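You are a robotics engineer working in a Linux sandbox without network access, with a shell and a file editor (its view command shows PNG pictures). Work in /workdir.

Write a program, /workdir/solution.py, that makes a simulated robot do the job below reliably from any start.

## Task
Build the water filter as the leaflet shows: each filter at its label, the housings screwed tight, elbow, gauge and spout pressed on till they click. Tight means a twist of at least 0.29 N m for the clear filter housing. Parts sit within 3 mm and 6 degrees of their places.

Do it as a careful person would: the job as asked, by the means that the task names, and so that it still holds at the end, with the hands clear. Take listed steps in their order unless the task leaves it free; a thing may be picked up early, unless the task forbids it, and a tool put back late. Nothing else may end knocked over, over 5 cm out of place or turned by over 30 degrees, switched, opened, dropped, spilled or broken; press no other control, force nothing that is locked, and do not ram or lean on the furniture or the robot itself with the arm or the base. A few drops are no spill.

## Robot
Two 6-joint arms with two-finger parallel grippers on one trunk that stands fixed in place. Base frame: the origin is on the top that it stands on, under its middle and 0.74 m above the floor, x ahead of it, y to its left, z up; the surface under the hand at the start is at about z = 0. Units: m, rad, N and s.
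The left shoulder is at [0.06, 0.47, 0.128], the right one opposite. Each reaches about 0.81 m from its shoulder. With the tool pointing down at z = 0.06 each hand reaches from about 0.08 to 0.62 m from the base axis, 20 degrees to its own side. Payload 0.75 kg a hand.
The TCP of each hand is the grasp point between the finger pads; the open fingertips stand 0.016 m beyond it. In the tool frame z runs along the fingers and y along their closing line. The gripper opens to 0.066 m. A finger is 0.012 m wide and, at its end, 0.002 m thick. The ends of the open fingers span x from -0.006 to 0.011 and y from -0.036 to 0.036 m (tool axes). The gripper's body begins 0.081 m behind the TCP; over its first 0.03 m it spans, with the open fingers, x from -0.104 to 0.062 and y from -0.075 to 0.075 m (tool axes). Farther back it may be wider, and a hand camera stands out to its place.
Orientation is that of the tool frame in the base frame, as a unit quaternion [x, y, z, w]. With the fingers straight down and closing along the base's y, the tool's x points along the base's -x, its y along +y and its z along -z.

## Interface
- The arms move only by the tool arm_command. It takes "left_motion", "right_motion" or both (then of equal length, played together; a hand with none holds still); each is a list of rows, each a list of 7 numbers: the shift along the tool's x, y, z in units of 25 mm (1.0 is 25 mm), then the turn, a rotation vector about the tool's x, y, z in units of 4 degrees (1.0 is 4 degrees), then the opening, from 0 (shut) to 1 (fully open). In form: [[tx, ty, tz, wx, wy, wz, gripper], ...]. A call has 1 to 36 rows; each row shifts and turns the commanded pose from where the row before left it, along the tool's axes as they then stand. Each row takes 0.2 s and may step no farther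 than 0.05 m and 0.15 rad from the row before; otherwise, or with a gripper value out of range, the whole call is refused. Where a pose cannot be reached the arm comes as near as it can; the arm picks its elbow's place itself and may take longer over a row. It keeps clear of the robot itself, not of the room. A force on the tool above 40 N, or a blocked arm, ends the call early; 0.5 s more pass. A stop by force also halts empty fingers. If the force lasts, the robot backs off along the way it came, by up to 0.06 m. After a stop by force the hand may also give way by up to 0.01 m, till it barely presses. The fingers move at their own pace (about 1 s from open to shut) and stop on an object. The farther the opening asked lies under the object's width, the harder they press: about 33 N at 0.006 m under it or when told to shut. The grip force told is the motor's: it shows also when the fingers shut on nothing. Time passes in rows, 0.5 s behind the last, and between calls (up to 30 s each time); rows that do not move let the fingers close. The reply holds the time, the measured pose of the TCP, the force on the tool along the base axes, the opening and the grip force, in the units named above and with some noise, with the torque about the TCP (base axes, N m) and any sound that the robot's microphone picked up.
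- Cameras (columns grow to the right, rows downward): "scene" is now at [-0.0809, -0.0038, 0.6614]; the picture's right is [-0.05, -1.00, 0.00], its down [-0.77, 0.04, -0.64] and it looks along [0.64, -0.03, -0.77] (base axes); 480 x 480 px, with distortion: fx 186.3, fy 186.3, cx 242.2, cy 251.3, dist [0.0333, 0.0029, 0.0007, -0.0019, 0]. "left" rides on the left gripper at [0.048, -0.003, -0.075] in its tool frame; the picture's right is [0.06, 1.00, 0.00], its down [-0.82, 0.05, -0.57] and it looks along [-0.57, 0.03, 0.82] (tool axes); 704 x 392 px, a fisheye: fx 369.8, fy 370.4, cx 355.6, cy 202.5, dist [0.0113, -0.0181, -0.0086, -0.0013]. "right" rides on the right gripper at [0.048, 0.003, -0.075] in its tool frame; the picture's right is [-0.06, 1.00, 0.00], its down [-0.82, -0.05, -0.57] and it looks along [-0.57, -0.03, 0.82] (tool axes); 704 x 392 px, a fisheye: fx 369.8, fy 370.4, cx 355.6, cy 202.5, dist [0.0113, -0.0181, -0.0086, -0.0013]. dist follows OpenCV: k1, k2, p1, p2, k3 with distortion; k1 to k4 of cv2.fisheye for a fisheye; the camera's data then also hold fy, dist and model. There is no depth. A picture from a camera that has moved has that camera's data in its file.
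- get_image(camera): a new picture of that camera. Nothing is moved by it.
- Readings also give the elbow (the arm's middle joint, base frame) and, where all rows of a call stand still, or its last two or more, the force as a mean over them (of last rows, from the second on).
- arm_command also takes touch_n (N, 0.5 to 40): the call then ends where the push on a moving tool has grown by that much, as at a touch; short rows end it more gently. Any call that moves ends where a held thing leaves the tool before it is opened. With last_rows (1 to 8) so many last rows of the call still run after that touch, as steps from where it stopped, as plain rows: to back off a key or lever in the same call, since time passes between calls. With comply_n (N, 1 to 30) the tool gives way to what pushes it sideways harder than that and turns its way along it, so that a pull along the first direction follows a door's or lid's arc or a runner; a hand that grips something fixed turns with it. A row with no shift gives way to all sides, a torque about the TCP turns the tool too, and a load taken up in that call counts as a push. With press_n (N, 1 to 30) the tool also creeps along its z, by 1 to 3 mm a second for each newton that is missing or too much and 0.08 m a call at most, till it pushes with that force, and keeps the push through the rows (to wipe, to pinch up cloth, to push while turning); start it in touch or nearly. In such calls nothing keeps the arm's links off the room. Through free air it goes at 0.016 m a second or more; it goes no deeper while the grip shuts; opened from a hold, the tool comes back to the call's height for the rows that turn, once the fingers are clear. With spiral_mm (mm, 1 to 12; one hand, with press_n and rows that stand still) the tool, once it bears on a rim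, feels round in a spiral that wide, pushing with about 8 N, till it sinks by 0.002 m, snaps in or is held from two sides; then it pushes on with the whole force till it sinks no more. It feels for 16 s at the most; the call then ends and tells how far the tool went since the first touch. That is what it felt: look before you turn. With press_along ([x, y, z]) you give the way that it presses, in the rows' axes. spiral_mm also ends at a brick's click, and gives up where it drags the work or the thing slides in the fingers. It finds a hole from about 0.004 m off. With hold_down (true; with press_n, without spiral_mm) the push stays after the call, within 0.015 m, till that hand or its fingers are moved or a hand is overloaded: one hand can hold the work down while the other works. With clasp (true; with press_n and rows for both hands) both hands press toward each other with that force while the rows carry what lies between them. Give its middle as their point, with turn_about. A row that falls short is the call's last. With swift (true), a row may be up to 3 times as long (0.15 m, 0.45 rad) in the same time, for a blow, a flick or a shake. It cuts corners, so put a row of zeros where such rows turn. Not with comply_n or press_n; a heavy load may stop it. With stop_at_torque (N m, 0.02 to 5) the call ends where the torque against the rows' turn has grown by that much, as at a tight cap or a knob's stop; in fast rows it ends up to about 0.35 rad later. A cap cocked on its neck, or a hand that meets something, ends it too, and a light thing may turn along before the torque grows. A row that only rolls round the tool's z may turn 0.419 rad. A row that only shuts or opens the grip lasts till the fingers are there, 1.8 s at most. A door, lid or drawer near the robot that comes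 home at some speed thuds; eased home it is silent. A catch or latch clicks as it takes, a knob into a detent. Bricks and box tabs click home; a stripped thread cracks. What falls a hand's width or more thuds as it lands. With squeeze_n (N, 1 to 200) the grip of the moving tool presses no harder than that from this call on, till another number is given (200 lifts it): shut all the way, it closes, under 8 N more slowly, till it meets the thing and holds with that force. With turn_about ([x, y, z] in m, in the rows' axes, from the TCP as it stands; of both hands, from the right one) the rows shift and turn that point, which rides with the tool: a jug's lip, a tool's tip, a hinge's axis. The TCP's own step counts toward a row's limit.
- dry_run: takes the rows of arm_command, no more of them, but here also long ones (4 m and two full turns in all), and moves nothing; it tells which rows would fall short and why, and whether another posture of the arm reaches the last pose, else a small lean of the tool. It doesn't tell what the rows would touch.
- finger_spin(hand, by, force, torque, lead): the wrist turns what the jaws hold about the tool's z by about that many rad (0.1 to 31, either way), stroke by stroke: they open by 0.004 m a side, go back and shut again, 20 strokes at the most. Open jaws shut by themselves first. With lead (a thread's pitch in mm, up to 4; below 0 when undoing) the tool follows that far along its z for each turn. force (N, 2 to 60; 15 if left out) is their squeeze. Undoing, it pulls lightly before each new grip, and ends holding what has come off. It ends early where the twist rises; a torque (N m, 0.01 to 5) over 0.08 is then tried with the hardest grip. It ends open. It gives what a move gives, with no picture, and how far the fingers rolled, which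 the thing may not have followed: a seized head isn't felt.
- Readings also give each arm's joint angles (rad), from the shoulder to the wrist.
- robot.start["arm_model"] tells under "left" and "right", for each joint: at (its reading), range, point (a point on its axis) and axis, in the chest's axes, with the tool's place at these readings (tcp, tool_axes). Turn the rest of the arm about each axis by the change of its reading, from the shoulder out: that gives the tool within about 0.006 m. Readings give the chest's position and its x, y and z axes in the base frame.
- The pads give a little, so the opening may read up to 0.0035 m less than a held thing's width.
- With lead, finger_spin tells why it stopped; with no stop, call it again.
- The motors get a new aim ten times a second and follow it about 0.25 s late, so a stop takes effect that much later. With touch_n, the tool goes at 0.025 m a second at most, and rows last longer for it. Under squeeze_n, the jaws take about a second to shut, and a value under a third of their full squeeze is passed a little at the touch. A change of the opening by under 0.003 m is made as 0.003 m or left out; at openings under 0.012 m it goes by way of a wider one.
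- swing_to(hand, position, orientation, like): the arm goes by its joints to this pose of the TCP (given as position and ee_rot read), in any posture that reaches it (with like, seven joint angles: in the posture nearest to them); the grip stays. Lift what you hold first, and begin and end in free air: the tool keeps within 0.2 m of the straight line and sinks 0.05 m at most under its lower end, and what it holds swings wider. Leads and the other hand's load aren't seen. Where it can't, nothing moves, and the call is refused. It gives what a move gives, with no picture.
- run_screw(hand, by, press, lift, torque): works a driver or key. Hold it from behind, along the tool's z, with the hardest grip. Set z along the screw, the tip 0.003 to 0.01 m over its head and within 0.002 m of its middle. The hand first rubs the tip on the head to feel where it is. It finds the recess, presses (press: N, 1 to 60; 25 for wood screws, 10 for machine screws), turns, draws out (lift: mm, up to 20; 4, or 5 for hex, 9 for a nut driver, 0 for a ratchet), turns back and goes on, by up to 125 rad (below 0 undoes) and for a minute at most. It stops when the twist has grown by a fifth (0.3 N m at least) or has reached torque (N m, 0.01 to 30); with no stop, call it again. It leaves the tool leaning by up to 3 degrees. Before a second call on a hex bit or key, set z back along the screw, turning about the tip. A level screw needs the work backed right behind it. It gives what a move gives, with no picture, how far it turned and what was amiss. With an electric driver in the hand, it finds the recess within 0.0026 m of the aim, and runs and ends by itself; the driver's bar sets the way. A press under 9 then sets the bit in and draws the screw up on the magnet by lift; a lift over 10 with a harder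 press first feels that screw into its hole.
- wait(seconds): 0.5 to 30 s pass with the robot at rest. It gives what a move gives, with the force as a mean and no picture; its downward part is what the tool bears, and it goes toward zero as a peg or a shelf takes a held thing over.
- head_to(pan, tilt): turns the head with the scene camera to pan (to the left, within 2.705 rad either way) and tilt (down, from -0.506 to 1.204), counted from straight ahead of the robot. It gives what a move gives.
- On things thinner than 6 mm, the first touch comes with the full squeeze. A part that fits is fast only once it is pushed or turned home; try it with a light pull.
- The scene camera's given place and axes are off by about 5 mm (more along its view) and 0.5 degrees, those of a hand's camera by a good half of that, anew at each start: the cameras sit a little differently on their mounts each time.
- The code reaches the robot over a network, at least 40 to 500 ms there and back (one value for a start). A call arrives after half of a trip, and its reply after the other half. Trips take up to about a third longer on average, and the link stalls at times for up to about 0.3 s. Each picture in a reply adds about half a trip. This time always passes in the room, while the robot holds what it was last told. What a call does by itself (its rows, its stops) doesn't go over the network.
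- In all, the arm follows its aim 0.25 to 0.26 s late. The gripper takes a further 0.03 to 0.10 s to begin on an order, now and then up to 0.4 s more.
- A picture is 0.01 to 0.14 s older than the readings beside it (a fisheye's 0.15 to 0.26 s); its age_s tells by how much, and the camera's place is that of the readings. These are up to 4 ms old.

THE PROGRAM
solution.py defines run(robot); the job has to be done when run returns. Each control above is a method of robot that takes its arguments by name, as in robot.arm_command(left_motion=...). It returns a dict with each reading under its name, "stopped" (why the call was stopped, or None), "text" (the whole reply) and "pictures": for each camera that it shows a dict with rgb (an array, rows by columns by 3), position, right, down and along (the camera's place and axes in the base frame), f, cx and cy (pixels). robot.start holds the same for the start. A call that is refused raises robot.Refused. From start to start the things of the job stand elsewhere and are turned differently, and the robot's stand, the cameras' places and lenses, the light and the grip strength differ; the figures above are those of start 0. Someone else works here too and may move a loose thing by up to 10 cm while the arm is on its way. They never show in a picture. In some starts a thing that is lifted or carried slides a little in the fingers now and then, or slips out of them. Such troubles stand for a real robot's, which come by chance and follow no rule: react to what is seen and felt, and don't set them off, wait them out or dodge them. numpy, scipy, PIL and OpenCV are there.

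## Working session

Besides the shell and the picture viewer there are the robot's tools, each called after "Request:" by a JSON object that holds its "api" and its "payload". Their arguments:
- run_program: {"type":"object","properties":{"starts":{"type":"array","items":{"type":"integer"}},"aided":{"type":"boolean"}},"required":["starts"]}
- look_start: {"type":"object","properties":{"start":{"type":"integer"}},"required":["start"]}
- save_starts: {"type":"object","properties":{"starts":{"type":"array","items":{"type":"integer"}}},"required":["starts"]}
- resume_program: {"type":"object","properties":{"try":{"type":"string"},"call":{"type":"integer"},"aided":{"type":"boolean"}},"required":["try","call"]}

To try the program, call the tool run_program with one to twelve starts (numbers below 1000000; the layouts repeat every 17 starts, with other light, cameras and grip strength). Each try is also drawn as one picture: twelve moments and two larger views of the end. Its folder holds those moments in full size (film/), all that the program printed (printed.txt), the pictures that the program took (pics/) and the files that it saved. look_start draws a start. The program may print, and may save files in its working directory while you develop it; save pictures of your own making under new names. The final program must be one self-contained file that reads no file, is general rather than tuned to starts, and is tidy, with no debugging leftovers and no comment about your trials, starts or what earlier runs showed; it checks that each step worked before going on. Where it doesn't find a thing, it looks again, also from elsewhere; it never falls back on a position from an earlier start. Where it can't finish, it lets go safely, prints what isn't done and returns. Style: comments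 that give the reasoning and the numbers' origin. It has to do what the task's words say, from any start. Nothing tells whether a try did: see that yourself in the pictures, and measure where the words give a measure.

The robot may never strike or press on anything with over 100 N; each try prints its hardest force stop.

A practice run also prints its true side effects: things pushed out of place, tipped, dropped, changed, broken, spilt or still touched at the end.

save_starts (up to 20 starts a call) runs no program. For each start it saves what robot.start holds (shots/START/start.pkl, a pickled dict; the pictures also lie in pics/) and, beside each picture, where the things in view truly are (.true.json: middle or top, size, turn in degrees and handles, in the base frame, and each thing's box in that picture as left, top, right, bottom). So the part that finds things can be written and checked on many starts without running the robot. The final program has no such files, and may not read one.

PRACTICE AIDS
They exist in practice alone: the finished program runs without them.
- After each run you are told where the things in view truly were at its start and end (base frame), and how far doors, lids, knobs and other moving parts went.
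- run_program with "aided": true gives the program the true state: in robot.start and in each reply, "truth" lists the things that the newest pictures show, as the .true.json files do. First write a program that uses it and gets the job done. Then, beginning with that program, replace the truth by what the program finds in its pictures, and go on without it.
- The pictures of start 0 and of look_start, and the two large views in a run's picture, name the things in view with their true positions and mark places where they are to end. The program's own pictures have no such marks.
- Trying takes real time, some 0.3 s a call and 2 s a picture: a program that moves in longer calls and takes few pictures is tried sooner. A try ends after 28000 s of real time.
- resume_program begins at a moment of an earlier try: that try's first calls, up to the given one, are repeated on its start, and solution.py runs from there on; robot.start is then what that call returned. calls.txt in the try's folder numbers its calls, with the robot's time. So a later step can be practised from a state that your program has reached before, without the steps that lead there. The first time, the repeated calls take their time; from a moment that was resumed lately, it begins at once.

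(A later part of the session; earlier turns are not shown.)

```bash
cd /workdir && wc -l src/*.py && cat src/10_geom.py src/20_shapes.py
```

```text
   89 src/10_geom.py
  278 src/20_shapes.py
  245 src/25_vision.py
  294 src/30_arm.py
  156 src/40_room.py
  302 src/50_lookout.py
  242 src/55_hands.py
  206 src/60_job.py
 1812 total
import collections
import copy
import itertools

import cv2
import numpy as np
from scipy.optimize import least_squares
from scipy.spatial.transform import Rotation

MM = 0.001
DEG = np.pi / 180
UP = np.array([0.0, 0.0, 1.0])


# ------------------------------------------------------------------ poses
# A pose is a 4 x 4 matrix; the helpers also take stacks of them.

def shift(x=0.0, y=0.0, z=0.0):
    xyz = np.stack(np.broadcast_arrays(x, y, z), -1)
    pose = np.tile(np.eye(4), xyz.shape[:-1] + (1, 1))
    pose[..., :3, 3] = xyz
    return pose


def turn(axis, angle):
    i, j = {"x": (1, 2), "y": (2, 0), "z": (0, 1)}[axis]
    pose = np.tile(np.eye(4), np.shape(angle) + (1, 1))
    pose[..., i, i] = pose[..., j, j] = np.cos(angle)
    pose[..., j, i] = np.sin(angle)
    pose[..., i, j] = -np.sin(angle)
    return pose


def inverse(pose):
    return np.linalg.inv(pose)


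def apply(pose, points):
    return np.asarray(points) @ np.swapaxes(pose[..., :3, :3], -1, -2) + pose[..., None, :3, 3]


def from_vector(vector):
    """The pose of a shift and a rotation vector."""
    pose = shift(*vector[:3])
    pose[:3, :3] = cv2.Rodrigues(np.array(vector[3:6], float))[0]
    return pose


def to_vector(pose):
    return np.r_[pose[:3, 3], Rotation.from_matrix(pose[:3, :3]).as_rotvec()]


def blend(start, end, share):
    return start @ from_vector(to_vector(inverse(start) @ end) * share)


def yaw_of(pose):
    return np.arctan2(pose[1, 0], pose[0, 0])


def lean_of(pose):
    return np.arccos(np.clip(pose[2, 2], -1, 1))


def upright(pose):
    return shift(*pose[:3, 3]) @ turn("z", yaw_of(pose))


def on_table(pose):
    return shift(*pose[:2, 3]) @ turn("z", yaw_of(pose))


def wrap(angle):
    return (angle + np.pi) % (2 * np.pi) - np.pi


def norm(vectors):
    return np.linalg.norm(vectors, axis=-1)


def unit(vectors):
    return vectors / (norm(vectors)[..., None] + 1e-12)


def lattice(*axes):
    """All combinations of the values, one a row."""
    return np.stack(np.meshgrid(*axes, indexing="ij"), -1).reshape(-1, len(axes)).astype(float)


# ------------------------------------------------------------------ shapes
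# Sizes are given in mm; they were measured in close pictures of the parts and of the gripper.
# Each thing has its origin in the middle of its foot and z along its axis.

# How the inside of an edge differs from its outside, as weights on log(red, green, blue).
# Such ratios don't change with exposure or colour cast.
BLUE, RED, ANY = np.array([-1.0, 0, 1]), np.array([1.0, -1, 0]), np.zeros(3)
LIGHT, DARK = np.ones(3) / 3, -np.ones(3) / 3


def edge(points, along, outward, fan, contrast, radius=0.0):
    """Samples of an edge, one a row. It is an outline where the line of sight grazes its
    rounding (radius) at a normal that lies within fan degrees of outward."""
    rows = np.zeros((len(points), 14))
    rows[:, 0:3], rows[:, 3:6], rows[:, 6:9] = np.array(points) * MM, along, outward
    rows[:, 9], rows[:, 10], rows[:, 11:] = radius * MM, np.cos(fan * DEG), contrast
    return rows


def rim(radius, z, face, contrast, count=24, rounding=0.0):
    """A top (face 1), bottom (-1) or painted (0) circle; a radius below 0 makes it a hole's."""
    angle = (np.arange(count) + 0.5) * 2 * np.pi / count
    radial = np.c_[np.cos(angle), np.sin(angle), 0 * angle]
    return edge(radial * (radius - rounding) + [0, 0, z - face * rounding], np.cross(UP, radial),
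                unit(radial + face * UP), 45 if face else 90, contrast, rounding)


def tube(points, radius, contrast):
    along = unit(np.gradient(np.array(points, float), axis=0))
    return np.vstack([edge(points, side * along, 0, 180, contrast, radius) for side in (1, -1)])


def wall(radius, low, high, contrast, count=4):
    return tube(np.linspace([0, 0, low], [0, 0, high], count), radius, contrast)


def border(corners, face, contrast, step, rounding=0.0):
    """The sides of a polygon whose corners run anticlockwise as seen from above."""
    sides = []
    for start, end in zip(np.array(corners, float), np.roll(corners, -1, 0)):
        outward = unit(np.cross(end - start, UP))
        points = np.linspace(start, end, int(norm(end - start) / step) + 2)[1:-1]
        sides.append(edge(points - rounding * (outward + face * UP), unit(end - start),
                          unit(outward + face * UP), 45 if face else 90, contrast, rounding))
    return np.vstack(sides)


def oblong(x, y, half_x, half_y, z):
    return [(x + i * half_x, y + j * half_y, z) for i, j in ((-1, -1), (1, -1), (1, 1), (-1, 1))]


def put(pose, rows):
    rows = rows.copy()
    rows[:, :9] = (rows[:, :9].reshape(-1, 3) @ pose[:3, :3].T).reshape(-1, 9)
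    rows[:, :3] += pose[:3, 3]
    return rows


def box(x, y, z, pose=np.eye(4)):
    """A solid is a pose and (half sizes, radius of its upright corners)."""
    spans = np.array([x, y, z]) * MM
    return pose @ shift(*spans.mean(1)), np.r_[np.ptp(spans, axis=1) / 2, 0]


def rod(start, end, radius):
    start, end = np.array(start) * MM, np.array(end) * MM
    x, y, z = unit(end - start)
    pose = shift(*(start + end) / 2) @ turn("z", np.arctan2(y, x)) @ turn("y", np.arccos(z))
    return pose, np.array([radius * MM, radius * MM, norm(end - start) / 2, radius * MM])


def post(radius, low, high, x=0.0, y=0.0):
    return rod((x, y, low), (x, y, high), radius)


def distance(points, solids, within=0.06):
    """Signed distance from each point to the nearest solid, cut off at within."""
    flat = np.ascontiguousarray(points.reshape(-1, 3).T)
    nearest = np.full(flat.shape[1], within)
    if solids and len(nearest):
        poses, sizes = (np.array(column) for column in zip(*solids))
        extent = (np.abs(poses[:, :3, :3]) @ sizes[:, :3, None])[..., 0] + within
        close = (poses[:, :3, 3] + extent > flat.min(1)) & (poses[:, :3, 3] - extent < flat.max(1))
        for pose, size in zip(inverse(poses[close.all(1)]), sizes[close.all(1)]):
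            over = np.abs(pose[:3, :3] @ flat + pose[:3, 3:]) - size[:3, None]
            near = np.flatnonzero(over.max(0) < within)
            x, y, z = over[:, near]
            side = corner_distance(x + size[3], y + size[3]) - size[3]
            nearest[near] = np.minimum(nearest[near], corner_distance(side, z))
    return nearest.reshape(points.shape[:-1])


def corner_distance(a, b):
    return np.hypot(np.maximum(a, 0), np.maximum(b, 0)) + np.minimum(np.maximum(a, b), 0)


def skin(solids, step=12 * MM):
    """Points on the surfaces of solids."""
    points = []
    for pose, size in solids:
        grid = lattice(*[np.linspace(-1, 1, int(2 * half / step) + 2) for half in size[:3]])
        grid = grid[np.abs(grid).max(1) == 1]
        if size[3]:
            grid[:, :2] *= (np.abs(grid[:, :2]).max(1) / (norm(grid[:, :2]) + 1e-9))[:, None]
        points.append(apply(pose, grid * size[:3]))
    return np.vstack(points)


OPEN = 0.066
TIP = 14.5 * MM                                        # where the fingers end, found by touch
PAD = np.array([2.5, 0, 11]) * MM                      # the middle of the pads' ends
TILTS = np.array([0, 15, 30, 45, 60])                  # a hand that leans back reaches farther
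AZIMUTH_STEP = 15 * DEG
AROUND = turn("z", np.arange(24) * AZIMUTH_STEP)


def pinch(point, azimuth, tilt, sideways=0, pad=PAD):
    """The tool's pose with its pads at a point (mm), leaning back and sideways (degrees)."""
    return (shift(*np.multiply(point, MM)) @ turn("z", azimuth * DEG) @ turn("x", sideways * DEG)
            @ turn("y", np.pi - tilt * DEG) @ shift(*-np.array(pad)))


# deep: how far the pads' ends reach past the point; floor: the lowest a fingertip may come.
Pinch = collections.namedtuple("Pinch", "point width azimuth sideways cost deep floor",
                               defaults=(0, 0, 0, 0, -1.5))


class Kind:
    """What a sort of thing looks like, what room it takes, and how it may be gripped.

    core: the edges that are the same however it is turned; rest: the others.
    opaque: the solids that hide things, if not all. lean: how far it may lean in its tray.
    pinches: each makes a grip with each tilt, and holds from these sides (indices of AROUND).
    play: how much wider than the thing the fingers come and go.
    """

    def __init__(self, core, rest, solids, pinches=(), tilts=TILTS, sides=range(24), play=20,
                 opaque=None, lean=0.5):
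        self.core = np.vstack(core) if core else None
        self.edges = np.vstack(core + rest)
        self.round, self.lean = not rest, lean
        self.solids = solids
        self.opaque = solids if opaque is None else opaque
        self.height = self.edges[:, 2].max()
        if pinches:
            grips = list(itertools.product(pinches, tilts))
            self.skin, self.sides = skin(solids), np.array(sides)
            self.grips = np.array([pinch(p.point, p.azimuth, tilt, p.sideways) @ shift(z=p.deep * MM)
                                   for p, tilt in grips])
            lowest = apply(self.grips, [[11 * MM, 0, TIP]])[:, 0, 2]
            self.grips[:, 2, 3] += np.maximum([p.floor * MM for p, _ in grips] - lowest, 0)
            self.widths = np.array([p.width * MM for p, _ in grips])
            self.gaps = np.minimum(self.widths + play * MM, OPEN)
            self.tilted = np.array([(tilt - tilts[0]) / 20 for _, tilt in grips])
            self.awkward = self.tilted + [p.cost for p, _ in grips]


PLATE, SOCKET, PIN, NIPPLE = 34, 52, 68, 48            # heights on the base, from the table
SOCKETS = [(-90, 0), (0, 0), (90, 0)]                  # its origin is under the middle socket
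LABELS = [(-121, -49), (-31, -49), (59, -49)]          # the coloured squares
NIPPLES = [(-170, 18), (-170, -32), (170, 0)]          # IN, GAUGE, OUT


def stud(x, y, radius, top, count):
    return put(shift(x * MM, y * MM), np.vstack([
        rim(radius, top, 1, BLUE, count, 1.5), rim(radius, PLATE, -1, BLUE, count),
        wall(radius, PLATE + 6, top - 3, BLUE, 3)]))


BASE = Kind(
    [stud(0, 0, 23.2, SOCKET, 32)],
    [stud(x, y, 23.2, SOCKET, 32) for x, y in SOCKETS[::2]]
    + [stud(x, y, 5, NIPPLE, 10) for x, y in NIPPLES]
    + [border(oblong(x, y, 7.3, 7.3, PLATE), 0, DARK, 3.5) for x, y in LABELS]
    + [border(oblong(0, -12, 200, 55, z), face, BLUE, 9, 4) for z, face in ((PLATE, 1), (7.3, -1))],
    [box((-200, 200), (-67, 43), (0, PLATE))]
    + [post(radius, PLATE, top, x, y) for x, y in SOCKETS for radius, top in ((23, SOCKET), (6, PIN))]
    + [post(5, PLATE, NIPPLE, x, y) for x, y in NIPPLES])

CORD = AROUND[::2, :3, 0] * 26.25 + [0, 0, 2]
RING = Kind(
    [rim(radius, z, face, DARK, 24, 1.9) for radius in (29, -23.7) for z, face in ((4, 1), (0, -1))],
    [], [post(28.5, 0, 4)], [Pinch((0, y, 2), 4.5) for y in (-26.25, 26.25)], play=11,
    opaque=[rod(a, b, 4) for a, b in zip(CORD, np.roll(CORD, 1, 0))])

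FILTER = Kind(
    [rim(19.3, 100, 1, LIGHT, 32, 2), rim(7, 98, 0, DARK, 16), wall(19, 8, 92, ANY, 10),
     rim(19.2, 0, -1, ANY, 24, 2)],
    [], [post(19, 0, 100)], [Pinch((0, 0, 68), 37, deep=5), Pinch((0, 0, 82), 37, cost=2)])

COLLAR = np.vstack([rim(28.7, 19, 1, BLUE, 32), wall(28.7, 3, 16, BLUE)])
HOUSING = Kind(
    [COLLAR, rim(28.7, 0, -1, BLUE, 40), wall(27.2, 35, 112, ANY, 8), rim(27.2, 122, 1, ANY, 24, 6)],
    [], [post(28.5, 0, 19), post(27, 19, 122)],
    [Pinch((-2.5, 0, 88), 54, deep=5), Pinch((-2.5, 0, 100), 54, cost=2)], opaque=[post(28.5, 0, 19)])

ELBOW_ARM = shift(z=27.7 * MM) @ turn("y", -np.pi / 2)
ELBOW = Kind(
    [rim(6.1, 36, 1, LIGHT, 12), rim(8.3, 33.5, 1, LIGHT, 20), wall(8.3, 22, 31, LIGHT, 3),
     rim(11.1, 19.2, 1, LIGHT, 16, 1), wall(11.1, 3, 15, ANY, 3), rim(11.1, 0, -1, ANY, 12)],
    [put(ELBOW_ARM, np.vstack([wall(7, 11, 22, LIGHT, 6), rim(5.5, 27.5, 1, BLUE, 20),
                               rim(-5.5, 23.5, 0, BLUE, 20)]))],
    [post(11, 0, 19), post(8.3, 19, 33.5), rod((0, 0, 27.7), (-23, 0, 27.7), 7),
     rod((0, 0, 27.7), (-27, 0, 27.7), 5.5), post(6, 33, 36)],
    [Pinch((0, 0, 26), 16.5, azimuth, floor=21.5) for azimuth in (0, 180)]        # by its head
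    + [Pinch((-9.25, 0, 28), 35.5, azimuth, cost=0.5, floor=21.5) for azimuth in (90, 270)]
    + [Pinch((-15, 0, 27), 14, 0, sideways, 1) for sideways in (-20, 20)],        # by its arm
    sides=[0])

DIAL = [turn("z", (225 - 27 * k) * DEG) for k in range(11)]        # the needle rests on the first
GAUGE = Kind(
    [rim(18.2, 35.8, 0, LIGHT, 28), rim(1.9, 36, 0, DARK, 8), rim(20, 23, -1, ANY, 20),
     wall(11, 3, 18, ANY), rim(11, 0, -1, ANY, 12)],
    [put(DIAL[0], border(oblong(9, 0, 6, 0.5, 36), 0, RED, 1.6))]
    + [put(tick, border(oblong(15.5, 0, 1.5, 0.4, 35.5), 0, DARK, 2)) for tick in DIAL[1:]],
    [post(11, 0, 23), post(20, 23, 36)], [Pinch((0, 0, 27), 38.5, deep=7), Pinch((0, 0, 29), 38.5, cost=2)])

NECK = [(0, -35 + 35 * np.cos(a), 150 + 35 * np.sin(a)) for a in np.linspace(0, np.pi, 29)]
NECK += [(0, -70, z) for z in (146, 143, 140, 137)]
STEM = [post(11, 0, 39), post(8, 39, 42), post(4, 42, 150)]
SPOUT = Kind(
    [wall(11, 3, 36, ANY, 8), rim(11, 0, -1, ANY, 16), rim(11, 19, -1, ANY, 16), rim(11, 39, 0, ANY, 16),
     rim(8, 42, 0, ANY, 16), wall(4, 48, 146, ANY, 20)],
    [tube(NECK, 4, ANY), put(shift(y=-70 * MM), rim(4, 135, -1, ANY, 6))],
    STEM + [rod(a, b, 4) for a, b in zip(NECK[::4], NECK[4::4])],
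    [Pinch((0, 0, z), 8, cost=cost, deep=6) for z, cost in ((58, 0), (100, 1.5), (138, 2.5))],
    tilts=(55, 65, 75), sides=range(-14, 3), lean=3)   # from the side, but not the neck's


def tray(half_x, half_y, height, rails=()):
    walls = [box((-half_x, half_x), (y - 2, y + 2), (0, height)) for y in (2 - half_y, half_y - 2)]
    walls += [box((x - 2, x + 2), (-half_y, half_y), (0, height)) for x in (2 - half_x, half_x - 2)]
    walls += [box((x - 3, x + 3), (-81, -15), (0, RAILS)) for x in rails]
    return Kind([], [border(oblong(0, 0, half_x, half_y, height / 2), 0, BLUE, 20)], walls)


FLOOR, RAILS = 4, 12                                   # what parts rest on in a tray
LEFT_TRAY, RIGHT_TRAY = tray(140, 110, 13, (-100, -80, -10, 10, 80, 100)), tray(140, 100, 20)

# The leaflet leans back on an easel; its origin is under the middle of the easel.
LEAFLET = Kind(
    [], [border([(-96, -210, 2), (30, -210, 265), (30, 210, 265), (-96, 210, 2)], 0, LIGHT, 25)],
    [box((0, 150), (-215, 215), (0, 297), shift(-0.102) @ turn("y", 25.5 * DEG))])

# The gripper in the tool's frame: rail, camera, side box with its bracket, motor, wrist.
HAND = [box((-20, 21), (-76, 76), (-100, -74)), box((21, 64), (-12, 12), (-93, -72)),
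        box((-112, -62), (-24, 24), (-141, -95)), box((-62, -40), (-14, 14), (-135, -110)),
        box((-40, 15), (-25, 25), (-140, -86)), post(42, -232, -140)]
# Sections of a finger: z, then its span in x, and in y counted from its pad outward.
FINGER = np.array([[14.5, -3, 8, 0, 2.5], [-10, -14, 17, 2, 13], [-42, -27, 29, 5, 25],
                   [-74, -21, 21, 5, 25]]) * MM


def finger(side, gap):
    """Points on the left (side 1) or right (-1) finger."""
    heights = np.array([14.5, 8, 0, -10, -21, -32, -42, -53, -64, -74]) * MM
    points = []
    for z in heights:
        x0, x1, y0, y1 = [np.interp(-z, -FINGER[:, 0], column) for column in FINGER.T[1:]]
        across = np.linspace(x0, x1, int((x1 - x0) / (14 * MM)) + 2)
        points.append(lattice(across, side * (gap / 2 + np.array([y0, y1])), [z]))
    return np.vstack(points)


class Thing:
    def __init__(self, name, kind, pose=None):
        self.name, self.kind, self.pose = name, kind, pose
        self.stood = None                              # where it was picked up

    @property
    def place(self):
        return self.pose[:3, 3]

    def solids(self, opaque=False):
        solids = self.kind.opaque if opaque else self.kind.solids
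        return [] if self.pose is None else [(self.pose @ pose, size) for pose, size in solids]
```

```bash
cd /workdir && cat src/30_arm.py
```

```text
# ------------------------------------------------------------------ arms

ROW_UNITS = np.repeat([25 * MM, 4 * DEG], 3)
HAND_SKIN = np.vstack([skin(HAND[:2], 14 * MM), skin(HAND[2:], 24 * MM)])


class Trouble(Exception):
    """Something didn't go as planned; the step is tried again from how things then stand."""


class Link:
    """The robot, with its latest readings and whether it has heard a click."""

    def __init__(self, robot):
        self.robot = robot
        self.state = dict(robot.start)
        self.clicked = False

    def call(self, name, **arguments):
        try:
            reply = getattr(self.robot, name)(**arguments)
        except self.robot.Refused as refusal:
            raise Trouble(f"a call was refused: {refusal}") from refusal
        self.state.update(reply)
        self.clicked |= any(line.startswith("heard") and ("snap" in line or "click" in line)
                            for line in reply["text"].splitlines())
        return reply


def camera_pose(picture):
    pose = shift(*picture["position"])
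    axes = np.array([picture["right"], picture["down"], picture["along"]]).T
    pose[:3, :3] = Rotation.from_matrix(axes).as_matrix()
    return pose


def rows_for(step):
    """A step of the tool as one row, or as several where one may not go that far."""
    vector = np.round(to_vector(step), 7)
    if norm(vector[:3]) < 0.049 and norm(vector[3:]) < (0.148 if vector[:5].any() else 0.415):
        return [vector / ROW_UNITS]
    half = from_vector(vector / 2)
    return rows_for(half) + rows_for(inverse(half) @ step)


class Arm:
    """One arm: its kinematics, their calibration, the room it takes and its basic moves.

    Joints: waist, shoulder, elbow, forearm roll, wrist pitch, wrist roll, the rolls counted
    as on the right arm. Poses given to and by an Arm are true ones, not the motors' readings.
    errors: 6 joint offsets, the shoulder's shift and turn, the camera's shift and turn.
    """

    STIFFNESS = np.array([65, 215, 410, 52, 75, 9.0])  # N m / rad, measured against a fixed grip

    def __init__(self, link, side):
        self.link, self.side = link, side
        model = link.state["arm_model"][side]
        real = [0, 1, 3, 4, 5, 6]                      # the third joint listed cannot move
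        points = np.array(model["point"]) + link.state["chest position"]
        way = model["axis"][0][2]
        self.real, self.sign = real, np.array([way, 1, 1, way, 1, way])
        self.ends = np.array(model["range"])[real] + [0.02, -0.02]
        self.shoulder = points[1]
        self.upper = norm(points[3] - points[1])
        self.fore = norm(points[5] - points[3])
        self.hand = norm(np.array(model["tcp"]) - model["point"][5])
        waist = way * model["at"][0]
        out = (points[3] - points[1]) @ [np.cos(waist), np.sin(waist), 0]
        self.crook = np.arctan2(out, points[3, 2] - points[1, 2]) - model["at"][1]
        # Plans keep short of the joints' ends, of a straight elbow and of where the wrist flips.
        self.limits = self.ends + [0.08, -0.08]
        self.limits[2:5] = [self.crook + 0.28, 2.6], [-2.4, 2.4], [0.3, 2.1]
        tool = self.chain(np.array(model["at"])[real] * self.sign)[-1]
        self.mount = inverse(tool) @ camera_pose(link.state["pictures"][side])
        self.errors = np.zeros(18)
        self.gap = OPEN                                # as commanded
        self.slack = np.zeros(6)                       # command less reading less sag
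        self.held, self.hold, self.grip = None, None, None   # what, its pose in the tool, how
        self.goal, self.shunned = self.q, []           # postures: the latest, and troublesome ones

    # ---- kinematics

    def chain(self, q):
        """Poses of elbow, wrist and tool as the motors would read them."""
        q = np.moveaxis(q, -1, 0)
        elbow = (shift(*self.shoulder) @ turn("z", q[0]) @ turn("y", q[1] + self.crook)
                 @ shift(z=self.upper))
        wrist = elbow @ turn("y", q[2] - self.crook) @ shift(z=self.fore)
        tool = wrist @ turn("z", q[3]) @ turn("y", q[4]) @ turn("z", q[5]) @ shift(z=self.hand)
        return elbow, wrist, tool

    def unchain(self, tool, least_bend=0.0):
        """Inverse of chain, elbow up. A pose out of reach is drawn in at the same height."""
        x, y, z = np.moveaxis(tool[..., :3, 3] - self.hand * tool[..., :3, 2] - self.shoulder, -1, 0)
        squares, product = self.upper ** 2 + self.fore ** 2, 2 * self.upper * self.fore
        bend = np.arccos(np.clip((x * x + y * y + z * z - squares) / product, -1, np.cos(least_bend)))
        span = np.sqrt(squares + product * np.cos(bend))
        waist = np.arctan2(y, x)
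        lean = (np.arccos(np.minimum(z / span, 1))
                - np.arctan2(self.fore * np.sin(bend), self.upper + self.fore * np.cos(bend)))
        rest = turn("y", -lean - bend) @ turn("z", -waist) @ tool
        return np.stack([waist, lean - self.crook, bend + self.crook,
                         np.arctan2(rest[..., 1, 2], rest[..., 0, 2]),
                         np.arccos(np.clip(rest[..., 2, 2], -1, 1)),
                         np.arctan2(rest[..., 2, 1], -rest[..., 2, 0])], -1)

    def root(self):
        return shift(*self.shoulder) @ from_vector(self.errors[6:12]) @ shift(*-self.shoulder)

    def tool_at(self, q):
        return self.root() @ self.chain(q + self.errors[:6])[-1]

    def eye(self):
        """The camera's pose in the tool's frame."""
        return shift(*self.errors[12:15]) @ self.mount @ from_vector(np.r_[0, 0, 0, self.errors[15:]])

    def joints_near(self, tool):
        """Joint readings that put the tool as near to that pose as it comes."""
        return np.clip(self.unchain(inverse(self.root()) @ tool, 0.18) - self.errors[:6], *self.ends.T)

    def joints_for(self, tool):
        """Joint readings that put the tool there; NaN where no plan should count on it."""
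        q = self.joints_near(tool)
        allowed = ((q > self.limits[:, 0]) & (q < self.limits[:, 1])).all(-1, keepdims=True)
        return np.where(allowed, q, np.nan)

    # ---- readings

    def reading(self, name):
        return np.array(self.link.state[f"{self.side}_{name}"])

    @property
    def q(self):
        """Joint angles; the position reading has finer steps than the angles, so it is used."""
        tool = self.chain(self.reading("joint angles")[self.real] * self.sign)[-1]
        tool[:3, 3] = self.reading("position")
        return self.unchain(tool)

    @property
    def tool(self):
        return self.tool_at(self.q)

    def support(self):
        """How hard something bears the hand up. The shoulder's torque tells it to 3 N; the
        force reading as a whole has more of the joints' friction in it."""
        lever = self.reading("position") - self.shoulder
        torque = np.cross(lever, self.reading("wrist_force")) + self.reading("moment")
        return torque @ np.cross(lever, UP) / norm(lever[:2]) ** 2

    # ---- the room it takes

    def bones(self, q):
        """Shoulder, elbow and wrist points."""
        elbow, wrist, _ = (self.root() @ pose for pose in self.chain(q + self.errors[:6]))
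        return self.shoulder + 0 * elbow[..., :3, 3], elbow[..., :3, 3], wrist[..., :3, 3]

    def solids(self, q=None):
        q = self.q if q is None else q
        tool, (shoulder, elbow, wrist) = self.tool_at(q), np.array(self.bones(q)) / MM
        half = self.reading("finger_gap") / 2 / MM
        fingers = [box(x, side * (half + np.array(y)), z) for side in (1, -1) for x, y, z in
                   (((-10, 14), (0, 9), (-10, 14)), ((-25, 27), (3, 23), (-74, -10)))]
        return ([(tool @ pose, size) for pose, size in HAND + fingers]
                + [rod(shoulder, elbow, 50), rod(elbow, wrist, 40)])

    def burdened(self, q=None):
        """Its solids, and those of what it holds."""
        q = self.q if q is None else q
        load = self.held.kind.solids if self.held else []
        return self.solids(q) + [(self.tool_at(q) @ self.hold @ pose, size) for pose, size in load]

    def sees(self, point):
        """Whether a point is well within its camera's picture, and near enough to measure."""
        x, y, z = apply(inverse(self.tool @ self.eye()), [point])[0]
        return np.hypot(x, y) < 0.6 * z and z < 0.36

    def clearance(self, q, solids, gap=None, load=True):
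        """Least distance from arm, hand and load to the solids, for each joint vector."""
        gap = self.reading("finger_gap") if gap is None else gap
        points = np.vstack([finger(1, gap), finger(-1, gap), HAND_SKIN])
        allowance = 5 * MM * (points[:, 2] > 0)        # fingertips are meant to come close
        if load and self.held:
            points = np.vstack([points, apply(self.hold, self.held.kind.skin)])
            allowance = np.pad(allowance, (0, len(points) - len(allowance)))
        shoulder, elbow, wrist = self.bones(q)
        links = np.concatenate([np.linspace((shoulder + elbow) / 2, elbow, 4, axis=-2),
                                np.linspace(elbow, wrist, 10, axis=-2)], -2)
        return np.minimum((distance(apply(self.tool_at(q), points), solids, 0.04) + allowance).min(-1),
                          distance(links, solids, 0.08).min(-1) - 0.04)

    # ---- moves

    def sag(self, q):
        """Command less reading in the middle of the dead band: gravity bends the servos."""
        sag = np.zeros(np.shape(q))
        sag[..., 1] = -0.036 * norm(self.chain(q)[1][..., :2, 3] - self.shoulder[:2])
        sag[..., 2] = -0.007
        return sag

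    def dead_band(self):
        """How far a joint's command must lead before friction lets it move (rad): a little
        under what small steps to and fro show, so as never to overshoot."""
        return np.array([0.002, -0.72 * self.sag(self.q)[1], 0.005, 0.0023, 0.0026, 0.0024])

    def bearing_down(self, q, point, force):
        """The command with which the arm at q pushes straight down at a point."""
        moved = self.tool_at(q + 1e-5 * np.eye(6)) @ inverse(self.tool_at(q))
        sinking = (point[2] - apply(moved, [point])[:, 0, 2]) / 1e-5
        return q + [0, 0.01, 0.002, 0, 0, 0] + force * sinking / self.STIFFNESS

    def send(self, rows, **options):
        """Run rows; gives why they were stopped, or None."""
        rows = [[*map(float, row), self.gap / OPEN] for row in rows]
        for first in range(0, len(rows), 36):
            stopped = self.link.call("arm_command", **{self.side + "_motion": rows[first:first + 36]},
                                     **options)["stopped"]
            if stopped:
                self.slack = np.zeros(6)
                break
        if self.held:
            self.held.pose = self.tool @ self.hold
        if stopped and "stop_at_torque" not in options:
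            raise Trouble(f"the {self.side} arm was stopped: {stopped}")
        return stopped

    def play(self, aims, rest=0, **options):
        """One row for each joint vector in aims, then rows at rest."""
        aims = np.vstack([self.q + self.slack, aims])
        if np.isnan(aims).any():
            raise Trouble(f"out of the {self.side} arm's reach")
        poses = self.chain(aims + self.sag(aims))[-1]
        rows = [row for step in inverse(poses[:-1]) @ poses[1:] for row in rows_for(step)]
        stopped = self.send(rows + [np.zeros(6)] * rest, **options)
        if not stopped:
            self.slack = aims[-1] - self.q
        return stopped

    def follow(self, path, rest=0):
        """Run through joint vectors in free air, leading each joint by its dead band. What
        the joints fall short beyond that, the next move makes up."""
        band, slack, aims = self.dead_band(), self.slack, []
        steps = np.diff(np.vstack([self.q, path]), axis=0)
        for q, step in zip(path, steps):
            slack = np.clip(slack + band * step / 0.001, -band, band)
            aims.append(q + slack)
        self.play(aims, rest)
        self.slack = np.where(np.abs(steps[-1]) > 0.01, slack, np.clip(self.slack, -band, band))

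    def line(self, tool, step=15 * MM, rest=0):
        """Straight move of the tool, so far a row; it is drawn in where the reach ends."""
        start = self.tool
        way = to_vector(inverse(start) @ tool)
        count = int(max(norm(way[:3]) / step, norm(way[3:]) / 0.1)) + 1
        poses = np.array([blend(start, tool, (k + 1) / count) for k in range(count)])
        self.follow(self.joints_near(poses), rest)

    def creep(self, tool, point=PAD, across=1 * MM, height=1.2 * MM, step=np.inf, firm=7):
        """Correct until a point of the tool's frame is where that pose puts it, sinking by at
        most step at a time, or until something bears the hand up with firm newtons.
        Gives how far above its goal the point has stayed."""
        goal = apply(tool, [point])[0]
        for left in range(12, -1, -1):
            miss = apply(self.tool, [point])[0] - goal
            LOG("    creep", miss / MM, "sup %.1f" % self.support(), "bend %.2f" % (self.q[2] - self.crook), self.slack[1:3] * 1000)  #DEV
            if self.support() > firm:
                self.ease()
                break
            if not left or (abs(miss[2]) < height and norm(miss[:2]) < across):
                break
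            aside = miss[:2] * (norm(miss[:2]) < across)
            self.line(shift(*aside, max(miss[2] - step, 0)) @ tool, 4 * MM)
        return miss[2]

    def ease(self):
        """Take back the part of the command that only presses."""
        self.slack = self.bearing_down(self.q, self.tool[:3, 3], self.support()) - self.q
        self.play([self.q])

    def arc(self, centre, angle):
        """Joint vectors that turn the tool about an upright axis, starting where it is."""
        tool = self.tool
        rolling = tool[2, 2] < -np.cos(4 * DEG) and norm(tool[:2, 3] - centre[:2]) < 3 * MM
        angles = np.linspace(0, angle, int(abs(angle) / (0.4 if rolling else 0.12)) + 2)
        if rolling:
            return np.clip(self.q - np.outer(angles, np.eye(6)[5]), *self.ends.T)
        return self.joints_near(shift(*centre) @ turn("z", angles) @ shift(*-centre) @ tool)

    def jaws(self, gap, **options):
        self.gap = gap
        self.send([np.zeros(6)], **options)
        return float(self.reading("finger_gap"))
```

```bash
cd /workdir && cat src/40_room.py
```

```text
# ------------------------------------------------------------------ ways through the room
# Choices are made by cost: about 1 for a mild drawback, infinite for the impossible.

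# The table, the wall behind it, and the scene camera's pole with its foot.
FURNITURE = [box((-200, 750), (-900, 900), (-100, 0)), box((745, 900), (-900, 900), (0, 900)),
             post(62, 0, 35), post(38, 0, 700)]
TALLEST = 200                                          # mm: the spout in its tray
CEILING, RUNG = 0.43, 0.012                            # how high a hand may climb, and in what steps
SWERVES = shift(*np.vstack([np.zeros(3)] + [AROUND[::3, :3, 0] * way * MM for way in (8, 16)]).T)
# Bulges of a way across, in waist, shoulder and elbow: they lead round the pole and the other arm.
DETOURS = sorted(lattice((0, -0.25, 0.25, -0.5, 0.5), (0, -0.3), (0, 0.4), [0], [0], [0]), key=norm)
AIM = 22 * DEG                                         # from the tool's z, just over the fingertips


class Room:
    """What is known to stand where, and how the arms get about between it."""

    def __init__(self, robot):
        self.link = Link(robot)
        self.arms = [Arm(self.link, side) for side in ("left", "right")]
        self.things = []
        self.unseen = [box((185, 750), (-600, 600), (0, TALLEST))]    # taken as full till looked at

    def other(self, arm):
        return self.arms[arm is self.arms[0]]

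    def solids(self, *without):
        held = [arm.held for arm in self.arms]
        return FURNITURE + self.unseen + [
            solid for thing in self.things if thing not in (*without, *held) for solid in thing.solids()]

    def effort(self, arm, q):
        """The cost of postures: a long way there, a twisted or straight wrist, a straight elbow,
        or having given trouble before."""
        cost = (0.2 * np.abs(q - arm.q).max(-1) + 0.4 * np.abs(q[..., 3])
                + 3 * np.maximum(0.6 - q[..., 4], 0) + 4 * np.maximum(0.6 + arm.crook - q[..., 2], 0)
                + sum(2 * (np.abs(q - bad).max(-1) < 0.4) for bad in arm.shunned))
        unfolded = norm((arm.bones(q)[2] - arm.shoulder)[..., :2]) > 0.15
        return np.where(unfolded, cost, np.inf)

    def crowd(self, cost, arm, postures, solids, gap=None, least=4 * MM, ample=15 * MM):
        """Add to each cost what the tightest of its postures costs."""
        room = np.where(np.isfinite(cost), ample, 0)
        for q in postures:
            room[np.isnan(q[..., 0])] = 0
            left = room > least
            if left.any():
                room[left] = np.minimum(room[left], arm.clearance(q[left], solids, gap, load=False))
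        return np.where(room > least, cost + 3 * ((ample - room) / (ample - least)) ** 2, np.inf)

    @staticmethod
    def climb(arm, q, solids, gap):
        """Postures from q upward as far as is free, and the room at each. Where something is
        overhead, or the end of the reach draws the hand toward something, it swerves."""
        path, room, tool = [q], [arm.clearance(q, solids, gap)], arm.tool_at(q)
        enough = min(room[0], 12 * MM) - 0.5 * MM
        for height in np.arange(tool[2, 3] + RUNG, CEILING, RUNG):
            tool[:3, 3] = *arm.tool_at(path[-1])[:2, 3], height
            choices = np.clip(arm.joints_near(SWERVES @ tool), path[-1] - 0.2, path[-1] + 0.2)
            free = arm.clearance(choices[:1], solids, gap)
            if free[0] < enough:
                free = np.minimum(arm.clearance(choices, solids, gap), enough + 3 * MM)
            if free.max() < min(3 * MM, room[0] - MM):     # going up or down is that exact
                break
            path.append(choices[free.argmax()])
            room.append(free.max())
        return np.array(path), np.array(room)

    def route(self, arm, goal):
        """Rows of joint angles: up, across as low as is clear, and down; or None."""
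        solids, gap = self.solids() + self.other(arm).burdened(), None if arm.held else OPEN
        (up, up_room), (down, down_room) = (self.climb(arm, q, solids, gap) for q in (arm.q, goal))
        heights = [arm.tool_at(leg)[:, 2, 3] for leg in (up, down)]
        levels = [*np.arange(min(heights[0][0], heights[1][0]), CEILING, 3 * RUNG), CEILING]
        for detour in DETOURS:
            for level in levels[::-4][::-1] if detour.any() else levels:
                i, j = (np.abs(leg - level).argmin() for leg in heights)
                count = int((np.abs(up[i] - down[j]) + 2 * np.abs(detour)) @ [40, 30, 25, 12, 12, 6]) + 2
                across = np.linspace(up[i], down[j], count)
                across = np.clip(across + np.outer(np.sin(np.linspace(0, np.pi, count)), detour), *arm.ends.T)
                room = arm.clearance(across, solids, gap)
                # 15 mm are wanted, and nearer the ends what can be gained from the room there.
                gain = (2 * np.arange(count) - 1) * MM
                if (room >= np.minimum(np.minimum(room[0] + gain, room[-1] + gain[::-1]), 15 * MM)).all():
                    if detour.any(): LOG("  detour", detour)  #DEV
                    return self.pace(arm, np.vstack([up[:i], across, down[:j][::-1]]),
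                                     np.r_[up_room[:i], room, down_room[:j][::-1]])
        LOG("  no route", arm.side, room.min() / MM, len(up), len(down), "from", arm.q, "to", goal, "ends", up_room[0] / MM, down_room[0] / MM)  #DEV
        return None

    @staticmethod
    def pace(arm, path, room):
        """Cut a path into rows: within a row's limits, and the shorter the less room there is."""
        tools = arm.tool_at(path)
        steps = np.array([to_vector(step) for step in inverse(tools[:-1]) @ tools[1:]])
        speed = np.clip(np.minimum(room[:-1], room[1:]) / 0.03, 0.35, 1)
        rows = np.max([norm(steps[:, :3]) / 0.038 / speed, norm(steps[:, 3:]) / 0.125,
                       np.abs(np.diff(path, axis=0)).max(1) / 0.16], 0)
        rows = np.r_[0, np.cumsum(rows + 1e-9)]
        ticks = np.linspace(0, rows[-1], int(rows[-1]) + 2)[1:]
        return np.transpose([np.interp(ticks, rows, joint) for joint in path.T])

    def go(self, arm, goal, rest=2):
        """Move to a posture; the rest at the end outlasts the age of the next picture."""
        path, arm.goal = self.route(arm, goal), goal
        if path is None:
            self.park(self.other(arm))
            path = self.route(arm, goal)
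        self.travel(arm, path, rest)

    @staticmethod
    def travel(arm, path, rest):
        if path is None:
            raise Trouble(f"no clear way for the {arm.side} arm")
        arm.follow(path, rest)
        if norm((arm.tool - arm.tool_at(path[-1]))[:3, 3]) > 0.02:
            raise Trouble(f"the {arm.side} arm fell short")

    def park(self, arm):
        """Straight ahead of its shoulder and over everything, out of the scene camera's way."""
        goal = arm.joints_near(pinch((300, arm.shoulder[1] / MM, 280), 0, 0))
        if np.abs(goal - arm.q).max() > 0.1:
            self.travel(arm, self.route(arm, goal), 0)

    def make_room(self, arm, postures):
        if arm.clearance(np.array(postures), self.other(arm).burdened(), OPEN).min() < 20 * MM:
            self.park(self.other(arm))

    def face(self, arm, marks, span, elevation, azimuth=None, roll=0, subject=None, coming=()):
        """Point a hand's camera at some marks, from as near to the given span and direction
        (degrees) as can be, clear of the solids that are coming. Gives whether it could."""
        choices = lattice(range(0, 360, 20), (20, 32, 44, 56, 68, 78), (1, 1.25, 1.6))
        around, down, farther = choices.T
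        eyes = (shift(*np.mean(marks, 0)) @ turn("z", around * DEG) @ turn("y", (90 + down) * DEG)
                @ shift(z=-span * farther))
        q = arm.joints_for(eyes @ turn("z", roll * DEG) @ turn("y", AIM) @ shift(*-arm.eye()[:3, 3]))
        cost = self.effort(arm, q) + 5 * (farther - 1) + np.abs(down - elevation) / 15
        if azimuth is not None:
            cost += np.abs(wrap((around - azimuth) * DEG)) / (25 * DEG)
        cost = self.crowd(cost, arm, [q], self.solids(), OPEN, 16 * MM, 30 * MM)
        others = self.other(arm).burdened() + list(coming)
        cost = self.crowd(cost, arm, [q], others, OPEN, 25 * MM, 39 * MM)
        left = np.argsort(cost)[:80]
        screens = [solid for thing in self.things if thing is not subject for solid in thing.solids()]
        sight = in_sight(np.array(marks), eyes[left, None, :3, 3], screens + others).mean(1)
        cost[left] += 10 * (1 - sight)
        for best in sorted(left, key=cost.item)[:6]:
            path = self.route(arm, q[best]) if np.isfinite(cost[best]) else None
            if path is not None:
                LOG("  face", arm.side, choices[best], "cost %.1f" % cost[best])  #DEV
                arm.gap, arm.goal = OPEN, q[best]
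                self.travel(arm, path, 2)
                return True
        LOG("  face", arm.side, "NONE")  #DEV
        return False
```

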